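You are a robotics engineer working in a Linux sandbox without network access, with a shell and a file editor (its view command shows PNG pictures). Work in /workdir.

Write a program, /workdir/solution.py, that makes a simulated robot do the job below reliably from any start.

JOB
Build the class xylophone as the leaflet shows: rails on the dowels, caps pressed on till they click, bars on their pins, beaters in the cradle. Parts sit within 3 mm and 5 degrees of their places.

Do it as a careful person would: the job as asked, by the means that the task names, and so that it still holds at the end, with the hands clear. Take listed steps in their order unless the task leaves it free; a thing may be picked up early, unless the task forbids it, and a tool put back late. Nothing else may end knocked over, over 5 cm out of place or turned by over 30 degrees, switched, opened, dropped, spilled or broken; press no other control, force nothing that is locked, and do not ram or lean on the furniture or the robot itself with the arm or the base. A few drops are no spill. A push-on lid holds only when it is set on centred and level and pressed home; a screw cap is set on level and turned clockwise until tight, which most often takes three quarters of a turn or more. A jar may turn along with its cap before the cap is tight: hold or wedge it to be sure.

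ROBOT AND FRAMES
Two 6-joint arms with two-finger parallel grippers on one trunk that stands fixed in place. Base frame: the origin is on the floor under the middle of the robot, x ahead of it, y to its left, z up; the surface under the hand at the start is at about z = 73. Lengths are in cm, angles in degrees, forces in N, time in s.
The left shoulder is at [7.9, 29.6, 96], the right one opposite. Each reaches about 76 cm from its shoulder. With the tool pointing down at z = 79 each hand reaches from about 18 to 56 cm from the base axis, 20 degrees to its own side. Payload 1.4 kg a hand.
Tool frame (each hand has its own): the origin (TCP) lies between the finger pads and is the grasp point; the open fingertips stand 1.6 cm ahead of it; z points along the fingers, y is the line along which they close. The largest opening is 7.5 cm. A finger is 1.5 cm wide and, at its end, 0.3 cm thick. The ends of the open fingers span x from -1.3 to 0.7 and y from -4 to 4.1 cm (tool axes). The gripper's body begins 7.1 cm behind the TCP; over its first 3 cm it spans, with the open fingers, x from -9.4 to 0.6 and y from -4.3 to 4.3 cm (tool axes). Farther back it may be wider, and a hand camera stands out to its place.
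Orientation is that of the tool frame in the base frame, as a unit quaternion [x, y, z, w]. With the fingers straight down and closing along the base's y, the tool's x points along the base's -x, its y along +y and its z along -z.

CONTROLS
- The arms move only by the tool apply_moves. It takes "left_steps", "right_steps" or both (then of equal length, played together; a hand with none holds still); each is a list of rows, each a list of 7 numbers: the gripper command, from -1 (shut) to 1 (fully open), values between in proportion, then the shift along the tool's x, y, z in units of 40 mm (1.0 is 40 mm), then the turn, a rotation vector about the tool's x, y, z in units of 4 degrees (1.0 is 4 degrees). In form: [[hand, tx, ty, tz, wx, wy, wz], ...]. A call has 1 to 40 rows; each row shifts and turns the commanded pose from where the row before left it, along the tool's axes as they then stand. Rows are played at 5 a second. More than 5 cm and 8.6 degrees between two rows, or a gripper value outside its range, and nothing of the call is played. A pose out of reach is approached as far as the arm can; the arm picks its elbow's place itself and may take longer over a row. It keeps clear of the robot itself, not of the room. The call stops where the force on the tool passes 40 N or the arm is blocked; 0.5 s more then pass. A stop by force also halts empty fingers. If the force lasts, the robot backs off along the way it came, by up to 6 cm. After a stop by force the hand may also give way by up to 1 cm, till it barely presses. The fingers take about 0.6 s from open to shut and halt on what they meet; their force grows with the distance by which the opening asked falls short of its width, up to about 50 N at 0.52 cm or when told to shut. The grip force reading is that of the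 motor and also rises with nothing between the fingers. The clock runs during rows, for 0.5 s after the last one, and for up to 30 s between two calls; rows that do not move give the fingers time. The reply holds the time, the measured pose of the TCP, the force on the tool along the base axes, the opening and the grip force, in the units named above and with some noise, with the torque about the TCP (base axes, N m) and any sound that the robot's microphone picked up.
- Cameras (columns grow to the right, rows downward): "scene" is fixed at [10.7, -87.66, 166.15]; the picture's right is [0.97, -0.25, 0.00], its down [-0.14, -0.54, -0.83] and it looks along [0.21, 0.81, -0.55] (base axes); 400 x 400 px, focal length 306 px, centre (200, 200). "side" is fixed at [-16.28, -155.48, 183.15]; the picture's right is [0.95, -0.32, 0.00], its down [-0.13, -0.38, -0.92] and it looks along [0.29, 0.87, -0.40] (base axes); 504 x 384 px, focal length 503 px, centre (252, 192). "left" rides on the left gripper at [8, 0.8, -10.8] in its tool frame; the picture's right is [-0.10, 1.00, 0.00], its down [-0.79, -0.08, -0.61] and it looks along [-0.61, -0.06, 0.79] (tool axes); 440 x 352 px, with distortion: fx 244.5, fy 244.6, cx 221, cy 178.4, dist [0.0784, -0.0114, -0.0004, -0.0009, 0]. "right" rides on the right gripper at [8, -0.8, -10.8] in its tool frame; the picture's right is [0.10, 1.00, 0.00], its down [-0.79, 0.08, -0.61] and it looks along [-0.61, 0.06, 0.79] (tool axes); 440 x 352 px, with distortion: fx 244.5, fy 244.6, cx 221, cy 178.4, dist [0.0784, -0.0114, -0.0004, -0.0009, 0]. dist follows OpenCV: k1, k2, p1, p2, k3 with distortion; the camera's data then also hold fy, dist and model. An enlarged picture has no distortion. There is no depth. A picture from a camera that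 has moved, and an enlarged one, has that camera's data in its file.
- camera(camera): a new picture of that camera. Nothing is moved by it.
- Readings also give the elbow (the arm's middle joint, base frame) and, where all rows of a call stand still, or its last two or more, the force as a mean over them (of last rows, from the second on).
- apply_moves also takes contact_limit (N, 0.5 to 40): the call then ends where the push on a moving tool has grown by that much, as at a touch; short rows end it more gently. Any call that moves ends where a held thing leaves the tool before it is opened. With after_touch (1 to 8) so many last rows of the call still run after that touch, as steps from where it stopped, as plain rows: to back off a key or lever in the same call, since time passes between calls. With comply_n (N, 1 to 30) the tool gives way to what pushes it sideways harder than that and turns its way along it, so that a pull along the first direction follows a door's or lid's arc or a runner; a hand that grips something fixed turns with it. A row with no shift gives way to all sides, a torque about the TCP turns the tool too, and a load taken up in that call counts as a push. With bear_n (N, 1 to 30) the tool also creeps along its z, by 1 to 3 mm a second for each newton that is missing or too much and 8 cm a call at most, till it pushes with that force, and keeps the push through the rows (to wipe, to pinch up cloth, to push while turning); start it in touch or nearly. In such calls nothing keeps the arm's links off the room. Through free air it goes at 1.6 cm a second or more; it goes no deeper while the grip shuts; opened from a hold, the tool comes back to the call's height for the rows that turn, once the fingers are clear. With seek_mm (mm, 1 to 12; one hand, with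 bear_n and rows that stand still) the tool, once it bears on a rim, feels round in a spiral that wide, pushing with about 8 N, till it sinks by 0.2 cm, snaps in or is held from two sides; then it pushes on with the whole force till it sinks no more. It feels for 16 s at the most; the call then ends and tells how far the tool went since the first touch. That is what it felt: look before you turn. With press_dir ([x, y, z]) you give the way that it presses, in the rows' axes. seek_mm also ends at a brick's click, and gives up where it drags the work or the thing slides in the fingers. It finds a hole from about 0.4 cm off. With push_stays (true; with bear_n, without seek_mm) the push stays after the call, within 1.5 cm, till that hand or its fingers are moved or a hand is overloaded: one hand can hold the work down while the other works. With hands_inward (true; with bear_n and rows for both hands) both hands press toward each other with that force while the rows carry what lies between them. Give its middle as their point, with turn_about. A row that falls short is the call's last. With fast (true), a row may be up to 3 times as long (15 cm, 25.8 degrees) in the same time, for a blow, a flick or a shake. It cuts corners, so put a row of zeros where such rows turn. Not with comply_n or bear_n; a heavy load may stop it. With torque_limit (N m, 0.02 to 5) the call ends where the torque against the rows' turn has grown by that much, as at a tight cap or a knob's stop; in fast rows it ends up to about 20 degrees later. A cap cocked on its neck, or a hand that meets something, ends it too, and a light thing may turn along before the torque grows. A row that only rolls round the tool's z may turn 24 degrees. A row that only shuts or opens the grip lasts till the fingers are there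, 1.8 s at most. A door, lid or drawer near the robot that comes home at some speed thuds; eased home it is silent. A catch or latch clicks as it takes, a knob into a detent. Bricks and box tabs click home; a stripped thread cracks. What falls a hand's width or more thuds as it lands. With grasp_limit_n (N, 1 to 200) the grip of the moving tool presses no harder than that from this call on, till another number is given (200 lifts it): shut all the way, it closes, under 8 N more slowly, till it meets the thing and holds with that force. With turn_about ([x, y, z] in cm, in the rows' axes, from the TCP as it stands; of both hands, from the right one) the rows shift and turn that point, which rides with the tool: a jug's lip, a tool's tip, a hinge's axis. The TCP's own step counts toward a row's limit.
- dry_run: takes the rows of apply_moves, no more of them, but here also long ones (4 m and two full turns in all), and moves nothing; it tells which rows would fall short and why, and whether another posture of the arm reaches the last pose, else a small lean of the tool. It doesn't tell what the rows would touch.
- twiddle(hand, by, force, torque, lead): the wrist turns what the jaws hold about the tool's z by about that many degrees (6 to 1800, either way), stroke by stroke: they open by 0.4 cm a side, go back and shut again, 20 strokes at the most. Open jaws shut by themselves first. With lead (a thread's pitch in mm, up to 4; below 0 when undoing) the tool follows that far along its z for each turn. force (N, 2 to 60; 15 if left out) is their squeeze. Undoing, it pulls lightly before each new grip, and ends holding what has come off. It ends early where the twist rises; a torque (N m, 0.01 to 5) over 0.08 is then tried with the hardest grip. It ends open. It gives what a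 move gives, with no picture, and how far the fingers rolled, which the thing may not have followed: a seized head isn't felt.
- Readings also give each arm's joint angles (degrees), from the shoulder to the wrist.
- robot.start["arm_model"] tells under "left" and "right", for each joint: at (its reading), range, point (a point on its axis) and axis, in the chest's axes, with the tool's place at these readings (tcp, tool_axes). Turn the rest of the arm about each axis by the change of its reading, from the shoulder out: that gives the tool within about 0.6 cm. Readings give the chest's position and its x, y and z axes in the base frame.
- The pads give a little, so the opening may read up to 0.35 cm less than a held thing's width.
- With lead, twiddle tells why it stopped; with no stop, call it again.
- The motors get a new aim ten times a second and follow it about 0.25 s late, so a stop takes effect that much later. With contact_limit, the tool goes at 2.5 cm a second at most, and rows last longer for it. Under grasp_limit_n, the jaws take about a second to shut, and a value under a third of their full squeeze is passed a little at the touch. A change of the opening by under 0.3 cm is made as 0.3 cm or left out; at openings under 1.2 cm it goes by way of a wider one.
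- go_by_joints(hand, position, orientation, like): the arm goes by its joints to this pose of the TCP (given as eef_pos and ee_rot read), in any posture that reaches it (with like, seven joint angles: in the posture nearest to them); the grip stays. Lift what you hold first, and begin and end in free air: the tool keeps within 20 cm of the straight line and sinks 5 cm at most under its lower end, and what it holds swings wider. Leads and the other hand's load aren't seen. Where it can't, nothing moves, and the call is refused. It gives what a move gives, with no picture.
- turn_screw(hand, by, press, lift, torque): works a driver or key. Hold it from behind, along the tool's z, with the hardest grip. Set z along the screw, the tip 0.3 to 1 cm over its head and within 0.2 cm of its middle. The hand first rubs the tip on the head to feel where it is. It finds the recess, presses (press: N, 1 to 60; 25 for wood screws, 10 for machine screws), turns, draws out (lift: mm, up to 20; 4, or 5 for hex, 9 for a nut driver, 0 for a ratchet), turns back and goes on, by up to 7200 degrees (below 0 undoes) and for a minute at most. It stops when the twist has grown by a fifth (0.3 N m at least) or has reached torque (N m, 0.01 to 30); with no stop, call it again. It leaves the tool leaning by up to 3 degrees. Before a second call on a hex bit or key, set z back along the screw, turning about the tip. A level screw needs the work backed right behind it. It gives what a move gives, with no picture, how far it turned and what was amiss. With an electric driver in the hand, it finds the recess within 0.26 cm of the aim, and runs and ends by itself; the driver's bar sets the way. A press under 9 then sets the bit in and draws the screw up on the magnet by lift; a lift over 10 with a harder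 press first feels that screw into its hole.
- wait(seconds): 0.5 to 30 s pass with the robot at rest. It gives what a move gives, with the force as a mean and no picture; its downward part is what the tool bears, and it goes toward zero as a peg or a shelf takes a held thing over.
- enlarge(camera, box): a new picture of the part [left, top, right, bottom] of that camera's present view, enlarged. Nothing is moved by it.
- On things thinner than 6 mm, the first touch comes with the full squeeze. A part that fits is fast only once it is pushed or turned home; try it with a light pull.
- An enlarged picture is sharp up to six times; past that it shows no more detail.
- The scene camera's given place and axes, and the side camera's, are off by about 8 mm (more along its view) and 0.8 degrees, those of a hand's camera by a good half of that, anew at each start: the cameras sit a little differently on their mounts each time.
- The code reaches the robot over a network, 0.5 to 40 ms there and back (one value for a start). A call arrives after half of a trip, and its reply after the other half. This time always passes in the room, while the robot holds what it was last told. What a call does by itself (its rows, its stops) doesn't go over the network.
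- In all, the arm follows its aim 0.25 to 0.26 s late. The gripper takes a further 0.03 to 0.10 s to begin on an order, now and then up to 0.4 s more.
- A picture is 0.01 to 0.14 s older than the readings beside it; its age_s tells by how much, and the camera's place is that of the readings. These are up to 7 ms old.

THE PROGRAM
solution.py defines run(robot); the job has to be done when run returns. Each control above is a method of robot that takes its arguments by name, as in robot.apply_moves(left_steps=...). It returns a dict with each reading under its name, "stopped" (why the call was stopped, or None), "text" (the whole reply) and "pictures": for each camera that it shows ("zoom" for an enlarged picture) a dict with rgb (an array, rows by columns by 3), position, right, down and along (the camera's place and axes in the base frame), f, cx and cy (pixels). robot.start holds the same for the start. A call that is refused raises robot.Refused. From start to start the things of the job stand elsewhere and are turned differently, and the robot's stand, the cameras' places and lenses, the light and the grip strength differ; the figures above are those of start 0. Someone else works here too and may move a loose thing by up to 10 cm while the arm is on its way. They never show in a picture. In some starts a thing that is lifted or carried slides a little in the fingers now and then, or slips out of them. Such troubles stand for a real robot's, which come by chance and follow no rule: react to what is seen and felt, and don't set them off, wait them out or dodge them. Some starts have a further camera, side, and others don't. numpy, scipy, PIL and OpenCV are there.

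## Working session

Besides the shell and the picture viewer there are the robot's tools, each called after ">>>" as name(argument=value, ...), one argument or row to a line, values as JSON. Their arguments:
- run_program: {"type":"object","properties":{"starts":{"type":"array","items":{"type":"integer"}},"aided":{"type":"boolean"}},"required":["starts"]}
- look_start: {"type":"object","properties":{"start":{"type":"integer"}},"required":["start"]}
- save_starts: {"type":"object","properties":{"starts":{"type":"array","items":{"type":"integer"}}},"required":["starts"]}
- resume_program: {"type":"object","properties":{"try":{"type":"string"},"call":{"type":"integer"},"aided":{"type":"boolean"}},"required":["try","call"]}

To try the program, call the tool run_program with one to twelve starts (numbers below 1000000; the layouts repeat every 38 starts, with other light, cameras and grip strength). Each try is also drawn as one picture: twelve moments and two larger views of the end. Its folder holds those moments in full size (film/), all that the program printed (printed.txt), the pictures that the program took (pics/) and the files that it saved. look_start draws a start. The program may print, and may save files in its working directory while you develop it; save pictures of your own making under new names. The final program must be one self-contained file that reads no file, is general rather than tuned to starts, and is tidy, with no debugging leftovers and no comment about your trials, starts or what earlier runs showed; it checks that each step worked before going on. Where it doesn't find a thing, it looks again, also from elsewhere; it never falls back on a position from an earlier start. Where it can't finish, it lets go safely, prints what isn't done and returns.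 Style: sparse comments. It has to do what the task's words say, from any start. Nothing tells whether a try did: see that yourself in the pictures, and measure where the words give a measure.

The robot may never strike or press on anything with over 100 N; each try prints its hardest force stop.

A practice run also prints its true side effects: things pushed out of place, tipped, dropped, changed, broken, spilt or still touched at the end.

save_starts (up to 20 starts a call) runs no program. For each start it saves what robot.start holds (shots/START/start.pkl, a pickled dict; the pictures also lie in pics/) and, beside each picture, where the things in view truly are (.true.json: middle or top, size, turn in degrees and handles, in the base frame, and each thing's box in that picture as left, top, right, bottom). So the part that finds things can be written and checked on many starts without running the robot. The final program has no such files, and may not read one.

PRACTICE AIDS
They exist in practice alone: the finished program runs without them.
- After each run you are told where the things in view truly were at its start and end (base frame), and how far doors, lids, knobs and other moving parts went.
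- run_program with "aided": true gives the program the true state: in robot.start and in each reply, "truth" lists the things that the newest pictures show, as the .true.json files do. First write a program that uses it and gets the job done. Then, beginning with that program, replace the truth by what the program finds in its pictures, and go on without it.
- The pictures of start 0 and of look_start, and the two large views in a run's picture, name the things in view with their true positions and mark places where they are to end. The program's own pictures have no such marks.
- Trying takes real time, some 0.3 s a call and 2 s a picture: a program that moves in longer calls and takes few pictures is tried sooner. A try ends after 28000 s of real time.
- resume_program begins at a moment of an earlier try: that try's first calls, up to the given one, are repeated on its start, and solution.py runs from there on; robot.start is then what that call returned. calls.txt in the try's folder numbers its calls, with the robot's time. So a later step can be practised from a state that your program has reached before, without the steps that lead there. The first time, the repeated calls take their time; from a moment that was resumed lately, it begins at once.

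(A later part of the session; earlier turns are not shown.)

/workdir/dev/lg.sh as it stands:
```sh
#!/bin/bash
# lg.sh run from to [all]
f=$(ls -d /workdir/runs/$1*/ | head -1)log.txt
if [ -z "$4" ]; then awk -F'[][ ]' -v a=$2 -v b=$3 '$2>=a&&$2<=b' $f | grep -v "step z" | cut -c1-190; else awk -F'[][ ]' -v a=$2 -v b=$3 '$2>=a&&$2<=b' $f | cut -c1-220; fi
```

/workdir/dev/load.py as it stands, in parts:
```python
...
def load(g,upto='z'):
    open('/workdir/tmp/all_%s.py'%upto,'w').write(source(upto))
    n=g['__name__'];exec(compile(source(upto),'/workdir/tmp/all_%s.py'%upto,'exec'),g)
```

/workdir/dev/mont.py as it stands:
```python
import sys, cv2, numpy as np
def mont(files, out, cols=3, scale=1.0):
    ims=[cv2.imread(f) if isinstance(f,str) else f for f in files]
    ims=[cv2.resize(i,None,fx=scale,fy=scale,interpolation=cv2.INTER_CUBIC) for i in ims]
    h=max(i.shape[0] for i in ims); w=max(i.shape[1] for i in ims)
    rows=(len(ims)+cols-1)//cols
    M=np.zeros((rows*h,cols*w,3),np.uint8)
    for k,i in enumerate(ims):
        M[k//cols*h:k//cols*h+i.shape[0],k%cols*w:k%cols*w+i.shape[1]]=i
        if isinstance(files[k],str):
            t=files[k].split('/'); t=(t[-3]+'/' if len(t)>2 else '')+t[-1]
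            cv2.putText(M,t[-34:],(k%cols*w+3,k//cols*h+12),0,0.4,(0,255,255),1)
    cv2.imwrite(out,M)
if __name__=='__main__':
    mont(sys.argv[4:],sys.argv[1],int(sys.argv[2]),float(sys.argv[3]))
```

>>> run_program(
  starts=[355,393,306,310,313,326],
)

```text
start 355: the program ran to its end; ended at 1435 s after 1186 calls; force stops 0; side effects: none; picture: runs/030_start355/film.png
truly, at the start (base frame, cm): pinned felt rail middle [19.7, -16.4, 73.4], turned -90.0 degrees; pinned felt rail middle [27.5, -5.0, 75.7], turned -95.0 degrees; red note bar middle [46.7, -36.6, 74.7], turned -90.0 degrees; orange note bar middle [46.7, 19.5, 74.7], turned -90.0 degrees; yellow note bar middle [46.7, -46.4, 74.7], turned -90.0 degrees; green note bar middle [46.7, 9.7, 74.7], turned -90.0 degrees; teal note bar middle [30.2, -44.4, 74.7], turned 89.0 degrees; blue note bar middle [46.7, 24.4, 74.7], turned -90.0 degrees; purple note bar middle [46.7, -41.5, 74.7], turned -90.0 degrees; pink note bar middle [46.7, 14.6, 74.7], turned -90.0 degrees; xylophone beater middle [44.9, 29.2, 76.1], turned 91.0 degrees; xylophone beater middle [44.8, -51.2, 76.1], turned 91.0 degrees; black dowel cap middle [32.1, 20.6, 75.0], turned -45.0 degrees; black dowel cap middle [31.2, 24.5, 75.0], turned 10.0 degrees; black dowel cap middle [29.0, -31.5, 75.0], turned 54.0 degrees; black dowel cap middle [29.5, -35.7, 75.0], turned 66.0 degrees
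truly, at the end (base frame, cm): pinned felt rail middle [44.1, -10.9, 79.7], turned 93.0 degrees; pinned felt rail middle [52.1, -10.9, 79.7], turned -94.0 degrees; red note bar middle [48.2, 0.3, 80.2], turned -90.0 degrees; orange note bar middle [48.2, -2.8, 80.2], turned -90.0 degrees; yellow note bar middle [48.2, -6.1, 80.2], turned -91.0 degrees; green note bar middle [48.1, -9.2, 80.2], turned -90.0 degrees; teal note bar middle [48.2, -12.4, 80.2], turned 90.0 degrees; blue note bar middle [48.1, -15.6, 80.2], turned -90.0 degrees; purple note bar middle [48.2, -18.8, 80.2], turned -90.0 degrees; pink note bar middle [48.2, -22.1, 80.2], turned -90.0 degrees; xylophone beater middle [37.9, -11.8, 76.9], turned 0.0 degrees; xylophone beater middle [34.7, -11.9, 76.9], turned 0.0 degrees; black dowel cap middle [53.1, 4.7, 80.2], turned 40.0 degrees; black dowel cap middle [43.1, 4.7, 80.2], turned -96.0 degrees; black dowel cap middle [45.0, -26.7, 80.2], turned 153.0 degrees; black dowel cap middle [51.1, -26.7, 80.2], turned 132.0 degrees
rai@137 rai@182 set130 lose rail set90 lose rail [272 fingers don't get down around rail] set35 lose rail cap@350 cap@410 cap@474 cap@520 red@570 ora@616 yel@659 gre@709 tea@751 blu@796 set0 pur@876 pin@924 set0 bea@1001 bea@1044 [1087 beater isn't seated] | looks 25 real 1360

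start 393: the program ran to its end; ended at 1416 s after 1155 calls; force stops 0; side effects: none; picture: runs/030_start393/film.png
truly, at the start (base frame, cm): pinned felt rail middle [19.7, -16.4, 73.4], turned -90.0 degrees; pinned felt rail middle [27.5, -5.0, 75.7], turned -95.0 degrees; red note bar middle [46.7, -36.6, 74.7], turned -90.0 degrees; orange note bar middle [46.7, 19.5, 74.7], turned -90.0 degrees; yellow note bar middle [46.7, -46.4, 74.7], turned -90.0 degrees; green note bar middle [46.7, 9.7, 74.7], turned -90.0 degrees; teal note bar middle [30.2, -44.4, 74.7], turned 89.0 degrees; blue note bar middle [46.7, 24.4, 74.7], turned -90.0 degrees; purple note bar middle [46.7, -41.5, 74.7], turned -90.0 degrees; pink note bar middle [46.7, 14.6, 74.7], turned -90.0 degrees; xylophone beater middle [44.9, 29.2, 76.1], turned 91.0 degrees; xylophone beater middle [44.8, -51.2, 76.1], turned 91.0 degrees; black dowel cap middle [32.1, 20.6, 75.0], turned -45.0 degrees; black dowel cap middle [31.2, 24.5, 75.0], turned 10.0 degrees; black dowel cap middle [29.0, -31.5, 75.0], turned 54.0 degrees; black dowel cap middle [29.5, -35.7, 75.0], turned 66.0 degrees
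truly, at the end (base frame, cm): pinned felt rail middle [44.0, -10.9, 79.7], turned 94.0 degrees; pinned felt rail middle [52.0, -11.0, 79.7], turned -94.0 degrees; red note bar middle [48.0, 0.3, 80.2], turned -90.0 degrees; orange note bar middle [48.1, -2.9, 80.2], turned -90.0 degrees; yellow note bar middle [48.0, -6.2, 80.2], turned -92.0 degrees; green note bar middle [48.1, -9.2, 80.2], turned -90.0 degrees; teal note bar middle [48.1, -12.4, 80.2], turned 90.0 degrees; blue note bar middle [48.0, -15.6, 80.2], turned -90.0 degrees; purple note bar middle [48.1, -18.8, 80.2], turned -90.0 degrees; pink note bar middle [48.2, -22.2, 80.2], turned -90.0 degrees; xylophone beater middle [38.0, -11.7, 76.9], turned -180.0 degrees; xylophone beater middle [34.8, -11.7, 76.9], turned 0.0 degrees; black dowel cap middle [53.1, 4.6, 80.2], turned 43.0 degrees; black dowel cap middle [43.1, 4.7, 80.2], turned -16.0 degrees; black power plug middle [59.0, -38.0, 73.6], turned 0.0 degrees; black power lead middle [61.1, -49.2, 73.3]
rai@137 rai@180 set130 lose rail set90 lose rail [280 fingers don't get down around rail] set35 lose rail cap@357 cap@417 cap@464 cap@512 red@557 ora@602 yel@647 gre@690 tea@731 blu@779 set0 pur@851 pin@897 set0 bea@968 bea@1011 [1054 beater isn't seated] | looks 27 real 1322

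start 306: the program ran to its end; ended at 1139 s after 988 calls; force stops 0; side effects: none; picture: runs/030_start306/film.png
truly, at the start (base frame, cm): pinned felt rail middle [35.3, -1.0, 75.7], turned -90.0 degrees; pinned felt rail middle [39.3, -1.0, 75.7], turned -90.0 degrees; red note bar middle [56.7, -26.6, 74.7], turned -90.0 degrees; orange note bar middle [51.3, 28.8, 74.7], turned 89.0 degrees; yellow note bar middle [56.7, -36.4, 74.7], turned -90.0 degrees; green note bar middle [56.7, 19.7, 74.7], turned -90.0 degrees; teal note bar middle [60.3, -22.4, 74.7], turned 91.0 degrees; blue note bar middle [56.7, 34.4, 74.7], turned -90.0 degrees; purple note bar middle [56.7, -31.5, 74.7], turned -90.0 degrees; pink note bar middle [50.9, 23.8, 74.7], turned -86.0 degrees; xylophone beater middle [54.9, 39.2, 76.1], turned 91.0 degrees; xylophone beater middle [54.8, -41.2, 76.1], turned 91.0 degrees; black dowel cap middle [37.2, 19.8, 75.0], turned 145.0 degrees; black dowel cap middle [42.4, 24.8, 75.0], turned 105.0 degrees; black dowel cap middle [44.4, -35.1, 75.0], turned -9.0 degrees; black dowel cap middle [47.5, -32.0, 75.0], turned -96.0 degrees
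truly, at the end (base frame, cm): pinned felt rail middle [62.1, -0.9, 79.7], turned -93.0 degrees; pinned felt rail middle [54.1, -0.9, 79.7], turned -86.0 degrees; red note bar middle [58.2, 10.4, 80.2], turned 90.0 degrees; orange note bar middle [58.1, 7.1, 80.2], turned 88.0 degrees; yellow note bar middle [58.2, 3.9, 80.2], turned -91.0 degrees; green note bar middle [58.2, 0.8, 80.2], turned -90.0 degrees; teal note bar middle [58.1, -2.4, 80.2], turned 90.0 degrees; blue note bar middle [58.2, -5.6, 80.2], turned 90.0 degrees; purple note bar middle [58.2, -8.8, 80.2], turned -90.0 degrees; pink note bar middle [58.0, -12.2, 80.2], turned 90.0 degrees; xylophone beater middle [48.0, -1.8, 76.9], turned 0.0 degrees; xylophone beater middle [44.8, -1.8, 76.9], turned 0.0 degrees; black dowel cap middle [63.1, 14.7, 80.2], turned -172.0 degrees; black dowel cap middle [53.2, 14.7, 80.2], turned -41.0 degrees
rai@56 rai@97 cap@141 cap@186 [238 stopped in row 5 (right hand): arm was blocked] cap@241 cap@292 red@342 set0 ora@413 yel@454 gre@496 tea@541 [558 stopped in row 5 (right hand): held thing left] lose teal blu@609 set0 pur@681 pin@725 set0 bea@793 [811 beater has moved] [819 beater has moved] bea@864 set2 | looks 7 real 1107

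start 310: the program ran to its end; ended at 1180 s after 1039 calls; force stops 0; side effects: none; picture: runs/030_start310/film.png
truly, at the start (base frame, cm): pinned felt rail middle [25.3, 4.0, 75.7], turned -90.0 degrees; pinned felt rail middle [29.3, 4.0, 75.7], turned -90.0 degrees; red note bar middle [46.7, -21.6, 74.7], turned -90.0 degrees; orange note bar middle [46.7, 34.5, 74.7], turned -90.0 degrees; yellow note bar middle [46.7, -31.4, 74.7], turned -90.0 degrees; green note bar middle [46.7, 24.7, 74.7], turned -90.0 degrees; teal note bar middle [46.7, -16.7, 74.7], turned -90.0 degrees; blue note bar middle [46.7, 39.4, 74.7], turned -90.0 degrees; purple note bar middle [46.7, -26.5, 74.7], turned -90.0 degrees; pink note bar middle [46.7, 29.6, 74.7], turned -90.0 degrees; xylophone beater middle [44.9, 44.2, 76.1], turned 91.0 degrees; xylophone beater middle [44.8, -36.2, 76.1], turned 91.0 degrees; black dowel cap middle [24.0, 29.8, 75.0], turned 171.0 degrees; black dowel cap middle [29.7, 26.1, 75.0], turned 5.0 degrees; black dowel cap middle [23.4, -16.3, 75.0], turned 7.0 degrees; black dowel cap middle [33.6, -30.4, 75.0], turned 11.0 degrees
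truly, at the end (base frame, cm): pinned felt rail middle [44.0, 4.1, 79.7], turned -87.0 degrees; pinned felt rail middle [52.0, 4.1, 79.7], turned -94.0 degrees; red note bar middle [48.1, 15.4, 80.2], turned 90.0 degrees; orange note bar middle [48.1, 12.1, 80.2], turned -91.0 degrees; yellow note bar middle [48.1, 9.0, 80.2], turned -90.0 degrees; green note bar middle [47.9, 5.8, 80.2], turned -90.0 degrees; teal note bar middle [47.9, 2.6, 80.2], turned -90.0 degrees; blue note bar middle [48.1, -0.6, 80.2], turned -90.0 degrees; purple note bar middle [47.9, -3.9, 80.2], turned -91.0 degrees; pink note bar middle [48.1, -7.2, 80.2], turned -91.0 degrees; xylophone beater middle [37.9, 3.3, 76.9], turned 0.0 degrees; xylophone beater middle [34.7, 3.2, 76.9], turned -1.0 degrees; black dowel cap middle [43.1, 19.7, 80.2], turned -38.0 degrees; black dowel cap middle [53.1, 19.7, 80.2], turned -72.0 degrees; purple patch lead middle [61.1, 43.0, 73.3]; black power lead middle [61.1, -34.2, 73.3]
rai@113 set0 [164 stopped in row 5 (left hand): held thing left ] lose rail rai@212 cap@253 cap@298 cap@345 cap@391 red@440 set0 ora@536 yel@582 gre@627 tea@691 blu@734 pur@779 pin@826 bea@869 bea@912 set2 | looks 20 real 1197

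start 313: the program ran to its end; ended at 1196 s after 1052 calls; force stops 0; side effects: none; picture: runs/030_start313/film.png
truly, at the start (base frame, cm): pinned felt rail middle [30.3, -6.0, 75.7], turned -90.0 degrees; pinned felt rail middle [34.3, -6.0, 75.7], turned -90.0 degrees; red note bar middle [51.7, -31.6, 74.7], turned -90.0 degrees; orange note bar middle [51.7, 24.5, 74.7], turned -90.0 degrees; yellow note bar middle [51.7, -41.4, 74.7], turned -90.0 degrees; green note bar middle [51.7, 14.7, 74.7], turned -90.0 degrees; teal note bar middle [51.7, -26.7, 74.7], turned -90.0 degrees; blue note bar middle [51.7, 29.4, 74.7], turned -90.0 degrees; purple note bar middle [51.7, -36.5, 74.7], turned -90.0 degrees; pink note bar middle [51.7, 19.6, 74.7], turned -90.0 degrees; xylophone beater middle [49.9, 34.2, 76.1], turned 91.0 degrees; xylophone beater middle [49.8, -46.2, 76.1], turned 91.0 degrees; black dowel cap middle [41.6, 29.9, 75.0], turned -52.0 degrees; black dowel cap middle [42.4, 20.0, 75.0], turned -72.0 degrees; black dowel cap middle [40.4, -34.6, 75.0], turned -43.0 degrees; xylophone work board middle [44.6, -6.0, 74.8], turned -90.0 degrees
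truly, at the end (base frame, cm): pinned felt rail middle [49.0, -5.9, 79.7], turned -86.0 degrees; pinned felt rail middle [57.0, -5.9, 79.7], turned -94.0 degrees; red note bar middle [53.1, 5.4, 80.2], turned -90.0 degrees; orange note bar middle [53.0, 2.2, 80.2], turned -90.0 degrees; yellow note bar middle [53.2, -1.1, 80.2], turned -91.0 degrees; green note bar middle [53.1, -4.2, 80.2], turned -90.0 degrees; teal note bar middle [53.1, -7.4, 80.2], turned -90.0 degrees; blue note bar middle [53.1, -10.6, 80.2], turned 90.0 degrees; purple note bar middle [53.0, -13.8, 80.2], turned -90.0 degrees; pink note bar middle [53.0, -17.2, 80.2], turned -90.0 degrees; xylophone beater middle [43.0, -6.7, 76.9], turned 0.0 degrees; xylophone beater middle [39.7, -6.8, 76.9], turned 0.0 degrees; black dowel cap middle [48.1, 9.7, 80.2], turned 162.0 degrees; black dowel cap middle [58.1, 9.6, 80.2], turned -130.0 degrees; black power lead middle [66.1, -44.2, 73.3]
rai@57 rai@103 cap@147 cap@191 cap@241 cap@287 red@331 [337 red bar has moved] ora@382 yel@422 gre@465 tea@510 blu@565 set0 pur@634 pin@676 set0 bea@746 bea@787 set2 OFF beater bea@911 [953 beater isn't seated] lose beater [961 beater isn't where it was] lose beater [984 beater isn't where it was] | looks 8 real 1214

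start 326: the program ran to its end; ended at 1098 s after 1019 calls; force stops 0; side effects: none; picture: runs/030_start326/film.png
truly, at the start (base frame, cm): pinned felt rail middle [30.3, -6.0, 75.7], turned -90.0 degrees; pinned felt rail middle [34.3, -6.0, 75.7], turned -90.0 degrees; red note bar middle [51.7, -31.6, 74.7], turned -90.0 degrees; orange note bar middle [51.7, 24.5, 74.7], turned -90.0 degrees; yellow note bar middle [51.7, -41.4, 74.7], turned -90.0 degrees; green note bar middle [51.7, 14.7, 74.7], turned -90.0 degrees; teal note bar middle [51.7, -26.7, 74.7], turned -90.0 degrees; blue note bar middle [51.7, 29.4, 74.7], turned -90.0 degrees; purple note bar middle [51.7, -36.5, 74.7], turned -90.0 degrees; pink note bar middle [33.5, 25.5, 74.7], turned -94.0 degrees; xylophone beater middle [49.9, 34.2, 76.1], turned 91.0 degrees; xylophone beater middle [49.8, -46.2, 76.1], turned 91.0 degrees; black dowel cap middle [45.1, 18.0, 75.0], turned 92.0 degrees; black dowel cap middle [31.1, 13.6, 75.0], turned 149.0 degrees; black dowel cap middle [34.8, -38.1, 75.0], turned 50.0 degrees; black dowel cap middle [29.2, -26.1, 75.0], turned -71.0 degrees
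truly, at the end (base frame, cm): pinned felt rail middle [49.0, -5.9, 79.7], turned -87.0 degrees; pinned felt rail middle [57.0, -5.9, 79.7], turned -94.0 degrees; red note bar middle [53.0, 5.4, 80.2], turned -90.0 degrees; orange note bar middle [53.1, 2.1, 80.2], turned -90.0 degrees; yellow note bar middle [53.0, -1.1, 80.2], turned -91.0 degrees; green note bar middle [53.0, -4.3, 80.2], turned -90.0 degrees; teal note bar middle [53.0, -7.4, 80.2], turned -90.0 degrees; blue note bar middle [53.1, -10.6, 80.2], turned 90.0 degrees; purple note bar middle [53.2, -13.8, 80.2], turned -90.0 degrees; pink note bar middle [53.1, -17.1, 80.2], turned 90.0 degrees; xylophone beater middle [42.9, -6.8, 76.9], turned 0.0 degrees; xylophone beater middle [39.6, -6.9, 76.9], turned 0.0 degrees; black dowel cap middle [48.1, 9.7, 80.2], turned 48.0 degrees; black dowel cap middle [58.1, 9.7, 80.2], turned 80.0 degrees; black dowel cap middle [56.1, -21.7, 80.2], turned 10.0 degrees; black power lead middle [66.1, -44.2, 73.3]
rai@54 rai@97 cap@144 cap@193 cap@242 cap@300 red@348 ora@393 yel@436 gre@480 tea@522 blu@580 set0 pur@656 pin@701 set0 bea@775 bea@820 [865 beater isn't seated] OFF beater bea@968 | looks 6 real 1136
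```

```bash
cd /workdir && for a in "355 1044 1135" "313 787 1060" "326 820 1019"; do set -- $a; echo == $1; bash dev/lg.sh 030_start$1 $2 $3 | grep -E "beater|FAIL" | grep -v missing | cut -c1-135 | sed 's/beater/b/; s/  */ /g' | head -42; done
```

```text
== 355
[1044 1276] see lying b 1 [0.92] [-0.02 -0.02 0.01] [-0. 0. 0.08] box [-6. -0.02 2.66] tilt 10.0 
[1044 1276] PICK b right at [ 44.58 -52.52 76.11] up [0. 0. 1.] pitch 10 yaw -0 cost 0.5 open 1.1+1.5 to [ 34.82 -12.5 76.85] u
[1051 1289] see lying b 1 [0.85] [-0.37 -0.18 -0.04] [-0. -0.01 0.11] box [ 0.21 -40.2 1.87] tilt 0.0 
[1060 1296] see lying b 1 [0.84] [ 0.06 0.16 -0.02] [ 0. 0.01 -0.88] box [ 0.27 -40.04 1.85] tilt 0.0 
[1062 1299] PUT b [-9.18 0. 2.65]
[1068 1312] see held b 1 [0.94] [-0.08 -0. 0. ] [0. 0. 0.99] box [-9.38 0.05 5.42] tilt 10.2
[1074 1315] see held b 1 [1.0] [-0.01 -0.05 -0.06] [-1.68 0. 0.28] box [-9.18 -0.03 4.16] tilt 10.0
[1081 1319] see held b 1 [1.0] [-0. -0.01 -0.01] [-0.25 -0. 0. ] box [-9.11 0. 2.64] tilt 10.1
[1087 1325] see lying b 1 [0.98] [-0.03 0.17 0.49] [2.03 0. 0.05] box [-9.21 0.17 3.14] tilt 10.2 
[1087 1325] TROUBLE the b isn't seated
[1089 1329] PICK b right at [ 34.79 -12.33 77.34] up [-0.04 -0.17 0.98] pitch 10 yaw 90 cost 0.6 open 1.1+1.5 to [ 34.82 -12.5 
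[1096 1341] detect b 0.78 box [-9.2 0.07 2.73] up [-0. 0. 1.] 
[1096 1341] see lying b 1 [0.77] [ 0.02 -0.12 -0.37] [-1.86 0. -0.05] box [-9.19 0.05 2.76] tilt 10.0 
[1104 1348] see lying b 1 [0.79] [-0.01 0. -0.14] [-0.65 -0. 0.11] box [-9.21 0.05 2.62] tilt 10.0 
[1106 1351] PUT b [-9.18 0. 2.65]
[1111 1355] see held b 1 [0.99] [-0.02 -0. 0.01] [0.39 0. 0.4 ] box [-9.43 -0.04 5.58] tilt 0.5
[1117 1359] see held b 1 [0.97] [-0.02 -0.01 -0. ] [-0.11 -0. 0.22] box [-9.12 0.07 4.36] tilt 0.2
[1124 1363] see held b 1 [0.98] [-0.01 -0.02 -0.01] [-0.24 -0. 0.07] box [-9.29 -0.06 2.65] tilt 0.7
[1130 1369] see lying b 1 [0.78] [ 0. -0.05 0.08] [ 0.05 0. -0.23] box [-9.18 -0.05 2.73] tilt 0.1 
== 313
[787 891] see lying b 1 [0.96] [ 0.03 0.03 -0.33] [-1.65 -0. -0.1 ] box [-5.95 0.03 2.32] tilt 10.1 
[787 891] PICK b right at [ 48.1 -45.72 76.11] up [0. 0. 1.] pitch 15 yaw -0 cost 2.5 open 1.1+1.5 to [ 34. -29.52 75.02] up 
[794 905] see lying b 1 [0.84] [ 0.07 -0.02 -0.03] [-0. -0.08 0.25] box [ 0.17 -40.24 1.88] tilt 0.1 
[803 912] reg r FAIL 0.66/45 [0. 0. 0.] [0. 0. 0.] sd [0.06 0.09 0.05]
[803 912] see lying b 1 [0.78] [-0.01 0.12 0.01] [ 0. 0.01 -0.72] box [ 0.16 -40.12 1.89] tilt 0.1 
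[805 915] SET b [-14. -24.02 0.82]
[810 922] see held b 1 [0.86] [ 0.01 -0. -0.02] [ 0.17 -0.02 0.47] box [-14.4 -23.96 4.96] tilt 2.4
[815 929] PICK b right at [ 34. -29.52 75.02] up [0.03 0. 1. ] pitch 10 yaw -90 cost 0.2 open 1.1+1.5 to [38.82 -5.5 76.85]
[822 942] see lying b 1 [0.88] [-0.17 -0.01 0.03] [ 0.14 -0.01 0.22] box [-14.17 -24.03 0.85] tilt 2.0 
[830 948] see lying b 1 [0.95] [ 0. -0.01 0.01] [-0.02 -0. 0.05] box [-14.17 -24.04 0.86] tilt 2.0 
[832 951] PUT b [-9.18 0. 2.65]
[838 966] see held b 1 [0.82] [-0.01 -0.01 -0.02] [-0.36 -0. -0.07] box [-9.24 -0.05 5.52] tilt 0.6
[844 970] see held b 1 [0.95] [-0. -0.02 -0.01] [-0.29 -0. 0.01] box [-9.14 -0.01 4.22] tilt 0.6
[851 974] see held b 1 [0.89] [-0.02 -0.01 -0. ] [-0.04 0. 0.13] box [-9.16 -0.02 2.68] tilt 0.5
[857 980] see lying b 1 [0.88] [ 0.03 -0.01 0.11] [-0.1 -0. -0.14] box [-9.15 -0.01 2.76] tilt 0.1 
[901 1032] STAYS? b
[906 1037] see lying b 1 [0.95] [ 0.03 0.24 -0.03] [ 0.19 -0. -0.03] box [-5.95 0.24 2.62] tilt 10.0 
[911 1040] see lying b 1 [0.97] [ 0.03 0.24 -0.05] [ 0.01 0. -0.07] box [-5.95 0.24 2.6 ] tilt 10.0 
[911 1040] PICK b right at [42.05 -5.26 76.8 ] up [-0. 0.17 0.98] pitch 10 yaw 90 cost 0.6 open 1.1+1.5 to [42.02 -5.5 76.85]
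[917 1048] detect b 0.73 box [-5.99 0.03 2.67] up [ 0.03 -0. 1. ] 
[917 1048] see lying b 1 [0.7] [-0.08 -0.11 0.11] [-0.27 0. 0.23] box [-6.03 0.13 2.7 ] tilt 10.0 
[926 1057] detect b 0.85 box [-5.98 0.13 2.7 ] up [ 0. -0. 1.] 
[926 1057] see lying b 1 [0.75] [0.04 0. 0. ] [ 0.22 -0. -0.21] box [-5.98 0.13 2.7 ] tilt 10.0 
[928 1061] PUT b [-5.98 0. 2.65]
[933 1066] see held b 1 [0.86] [-0.04 0.03 -0.02] [-0.38 0. 0.33] box [-6.06 -0.3 5.44] tilt 0.7
[939 1069] see held b 1 [0.86] [ 0.01 0.01 -0.01] [-0.02 -0. -0.04] box [-6.06 -0.1 4.07] tilt 0.9
[947 1075] see held b 1 [0.61, 0.58, 0.57] [-0. -0. -0.01] [0.03 0. 0.02] box [-5.92 -0.05 2.77] tilt 0.4
[953 1080] detect b 0.55 box [-6.07 0.02 2.67] up [0. 0. 1.] 
[953 1080] see lying b 0 [0.47] [0. 0. 0.] [0. 0. 0.] box [-5.98 0. 2.65] tilt 0.0 
[953 1080] TROUBLE the b isn't seated
[955 1085] PICK b right at [42.02 -5.5 76.85] up [0. 0. 1.] pitch -5 yaw 90 cost 0.5 open 1.1+1.5 to [42.02 -5.5 76.85] up [0. 0
[961 1090] detect b 0.57 box [-6.04 -0.01 2.64] up [ 0. -0. 1.] 
[961 1090] see lying b 0 [0.5] [0. 0. 0.] [0. 0. 0.] box [-5.98 0. 2.65] tilt 0.0 
[961 1090] LOSE b
[961 1090] TROUBLE the b isn't where it was
[968 1102] detect b 0.83 box [-5.72 0.16 2.1 ] up [-0.05 0. 1. ] 
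[973 1107] see lying b 1 [0.94] [-0.05 0.02 0.01] [-0.01 0.01 -0.12] box [-5.77 0.17 2.11] tilt 2.7 
[978 1111] see lying b 1 [0.93] [-0.02 -0.03 0.02] [ 0.03 0. -0.04] box [-5.8 0.14 2.14] tilt 2.7 
[978 1111] PICK b right at [42.2 -5.36 76.34] up [-0.05 -0. 1. ] pitch 0 yaw 91 cost 0.4 open 1.1+1.5 to [42.02 -5.5 76.85] 
[984 1119] see lying b 0 [0.35] [0. 0. 0.] [0. 0. 0.] box [-5.8 0.14 2.14] tilt 2.7 
[984 1119] LOSE b
[984 1119] TROUBLE the b isn't where it was
== 326
[820 879] see lying b 1 [0.99] [0.01 0.17 0.05] [0.39 0. 0.1 ] box [-5.97 0.17 2.7 ] tilt 10.0 
[820 879] PICK b right at [ 46.15 -45.7 76.06] up [0. 0. 1.] pitch 10 yaw -0 cost 1.2 open 1.1+1.5 to [36.82 -5.5 76.85] up [ 0
[827 893] see lying b 1 [0.84] [ 0.04 -0.03 -0.02] [-0. -0.04 0.14] box [ 0.19 -40.23 1.83] tilt 0.0 
[835 898] see lying b 1 [0.8] [-0.04 0.03 -0. ] [ 0. -0. -0.24] box [ 0.15 -40.2 1.83] tilt 0.0 
[837 902] PUT b [-9.18 0. 2.65]
[843 915] see held b 1 [0.89] [-0.01 0. -0. ] [0.25 0. 0.18] box [-9.35 0.23 5.39] tilt 10.1
[849 918] see held b 1 [0.95] [ 0.01 -0.01 0.1 ] [ 0.76 0.01 -0.05] box [-9.11 0.06 4.41] tilt 9.5
[859 926] see held b 1 [0.94] [ 0. -0.01 0.03] [-0. -0. 0.01] box [-9.12 0.11 2.9 ] tilt 9.7
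[865 932] see lying b 1 [0.94] [-0.06 0.11 0.31] [2.17 0. 0.06] box [-9.24 0.11 2.96] tilt 10.2 
[865 932] TROUBLE the b isn't seated
[867 936] PICK b right at [36.76 -5.39 77.16] up [-0.04 -0.17 0.98] pitch 10 yaw 90 cost 0.6 open 1.1+1.5 to [36.82 -5.5 76.85] 
[874 948] detect b 0.79 box [-9.24 0.26 2.72] up [-0. 0. 1.] 
[874 948] see lying b 1 [0.79] [0.05 0.13 0.1 ] [-0.22 0.01 -0.18] box [-9.18 0.24 3.06] tilt 10.2 
[882 955] see lying b 1 [0.8] [-0.52 -0.02 0.1 ] [ 0.81 -0.1 2.96] box [-9.71 0.22 3.16] tilt 10.3 
[884 958] PUT b [-9.18 0. 2.65]
[889 962] see held b 1 [0.99] [ 0.19 0.01 -0.04] [-0.67 -0.02 -2.47] box [-9.46 0.15 5.44] tilt 0.9
[896 967] see held b 1 [0.98] [ 0.08 0. -0.01] [-0.05 0. -0.52] box [-9.21 -0.08 4.23] tilt 0.2
[908 975] see held b 1 [0.97] [ 0.01 -0.01 0.02] [ 0.67 -0. -0.11] box [-9.18 -0.05 2.9 ] tilt 1.1
[914 981] see lying b 1 [0.98] [-0.13 -0.06 0.08] [0.05 0. 0.03] box [-9.31 -0.06 2.73] tilt 0.0 
[958 1036] STAYS? b
[963 1040] see lying b 1 [0.97] [-0.01 0.38 0.07] [ 0.3 -0. 0.08] box [-5.99 0.38 2.72] tilt 10.0 
[968 1043] see lying b 1 [0.98] [-0.02 0.38 0.05] [ 0.29 -0. 0.11] box [-6. 0.38 2.7 ] tilt 10.0 
[968 1043] PICK b right at [40. -5.12 76.9 ] up [-0.01 0.17 0.98] pitch 10 yaw 90 cost 0.6 open 1.1+1.5 to [40.02 -5.5 76.85]
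[974 1052] detect b 0.94 box [-6.03 0.39 2.63] up [0. 0. 1.] 
[974 1052] see lying b 1 [0.93] [-0.03 0. -0.07] [-0.35 -0. 0.11] box [-6.03 0.39 2.63] tilt 10.0 
[983 1060] see lying b 1 [0.96] [ 0.03 -0.06 -0.03] [-0.73 -0. -0.07] box [-6. 0.32 2.6 ] tilt 10.0 
[985 1062] PUT b [-5.98 0. 2.65]
[991 1068] see held b 1 [0.95] [-0.03 -0.01 -0. ] [0.01 0. 0.06] box [-5.97 -0.19 5.4 ] tilt 0.2
[997 1072] reg r FAIL 0.41/95 [0. 0. 0.] [0. 0. 0.] sd [0.04 0.07 0.04]
[997 1072] see held b 1 [0.89] [-0.02 0. -0. ] [-0.09 -0. 0.08] box [-5.97 -0.01 4.32] tilt 0.4
[1006 1079] reg r FAIL 0.36/83 [0. 0. 0.] [0. 0. 0.] sd [0.05 0.08 0.04]
[1006 1079] see held b 1 [0.67, 0.78, 0.79] [-0. -0. -0.01] [-0.2 0. -0.01] box [-5.99 -0.02 2.67] tilt 0.4
[1012 1085] detect b 0.68 box [-6.1 0.01 2.65] up [ 0. -0. 1.] 
[1012 1085] see lying b 1 [0.65] [-0.1 0. 0.01] [-0.03 0. 0.05] box [-6.08 0. 2.66] tilt 0.0 
[1012 1085] STAYS? b
[1018 1094] see lying b 1 [0.99] [-0.13 -0.04 0.06] [0.12 0. 0.04] box [-9.31 -0.04 2.71] tilt 0.1 
```

```bash
cd /workdir && bash dev/lg.sh 030_start313 985 1060 | grep -E "beater|FAIL" | grep -v missing | cut -c1-135 | sed 's/beater/b/; s/  */ /g' | head; r=runs/030_start313; python3 dev/mont.py tmp/m.jpg 2 0.9 $r/v0953_lying_beater.jpg $r/v0961_lying_beater.jpg $r/v0973_lying_beater.jpg $r/v0984_lying_beater.jpg runs/030_start326/v0820_lying_beater.jpg runs/030_start326/v1006_held_beater.jpg
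```

```text
[991 1132] detect b 0.72 box [-5.73 0.15 2.09] up [-0.05 0. 1. ] 
[996 1136] see lying b 1 [0.93] [-0.03 0.03 0. ] [-0.03 0.01 -0.21] box [-5.76 0.19 2.09] tilt 2.8 
[1001 1140] see lying b 1 [0.94] [-0.04 -0.05 0.01] [-0.03 -0. 0.01] box [-5.81 0.14 2.11] tilt 2.8 
[1001 1140] PICK b right at [42.19 -5.36 76.31] up [-0.05 0. 1. ] pitch 25 yaw 91 cost 1.2 open 1.1+1.5 to [42.02 -5.5 76.85
[1007 1148] detect b 0.57 box [-6.03 -0.01 2.7 ] up [ 0. -0. 1.] 
[1007 1148] see lying b 1 [0.52] [-0.27 0.44 0.03] [-0. 0.06 -1.14] box [-6.07 0.58 2.13] tilt 2.8 
[1017 1158] see lying b 0 [0.3] [0. 0. 0.] [0. 0. 0.] box [-6.07 0.58 2.13] tilt 2.8 
[1019 1162] PUT b [-5.98 0. 2.65]
[1024 1166] see held b 1 [0.44, 0.94, 0.93] [-0.01 -0.82 -0.71] [-10.8 -0.07 -0.03] box [-6.16 -0.91 4.63] tilt 11.3
[1032 1172] see held b 1 [0.84] [ 0. 0.02 -0. ] [ 0.07 -0. -0.01] box [-5.95 -0.13 4.34] tilt 0.6
```

View /workdir/tmp/m.jpg

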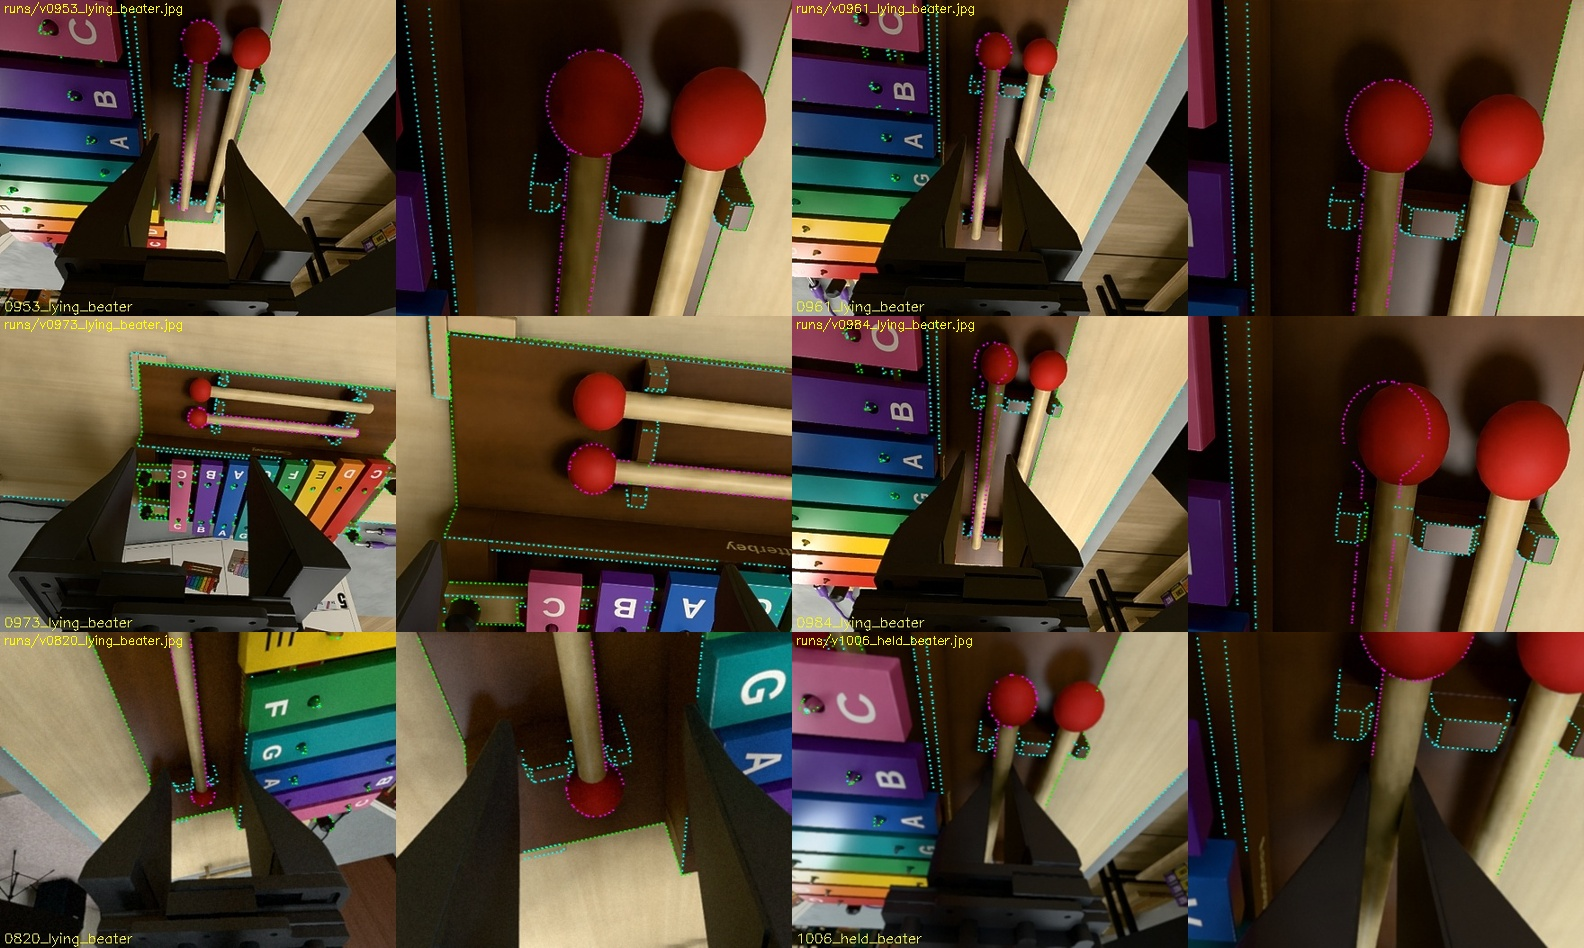

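```bash
cd /workdir; ls start0 start0/pics; python3 -c "
import json
for t in json.load(open('shots/0/pics/000_scene.true.json')) if True else []:
    if 'beater' in str(t) or 'board' in str(t) or 'box' in t.get('name',''): print(t)
" 2>&1 | cut -c1-400 | head; grep -il "place\|goal" start0/pics/*.json
```

```text
start0:
pics

start0/pics:
000_left.json
000_left.png
000_right.json
000_right.png
000_scene.json
000_scene.png
000_side.json
000_side.png
Traceback (most recent call last):
  File "<string>", line 4, in <module>
    if 'beater' in str(t) or 'board' in str(t) or 'box' in t.get('name',''): print(t)
                                                           ^^^^^
AttributeError: 'str' object has no attribute 'get'
```

View /workdir/start0/pics/000_right.png

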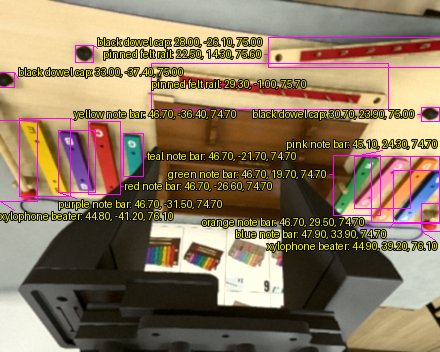

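```bash
cd /workdir && ls pics | head -20; ls runs | head -12; ls runs/001*/pics runs/002*/pics 2>/dev/null | head -50 | tr '\n' ' '; ls tmp/*leaf* 2>/dev/null; python3 -c "
import json
j=json.load(open('shots/0/pics/000_scene.true.json'));print(j.keys())
for t in j[list(j)[-1]] if isinstance(j[list(j)[-1]],list) else []:
    if 'beater' in str(t) or 'board' in str(t): print(t)
" | cut -c1-400
```

```text
003_start1
004_start0
005_start10
006_start10
007_start0
008_start39
008_start44
008_start47
009_start39
009_start44
009_start47
010_start44
tmp/leaf.png
dict_keys(['time_s', 'things'])
{'name': 'xylophone beater', 'centre': [44.9, 39.2, 76.1], 'size': [2.4, 2.4, 20.5], 'yaw': 91.0, 'tilt': 90, 'foot_top_z': [74.9, 77.3], 'box': [205, 200, 217, 205]}
{'name': 'xylophone beater', 'centre': [44.8, -41.2, 76.1], 'size': [2.4, 2.4, 20.5], 'yaw': 91.0, 'tilt': 90, 'foot_top_z': [74.9, 77.3], 'box': [234, 335, 296, 357]}
```

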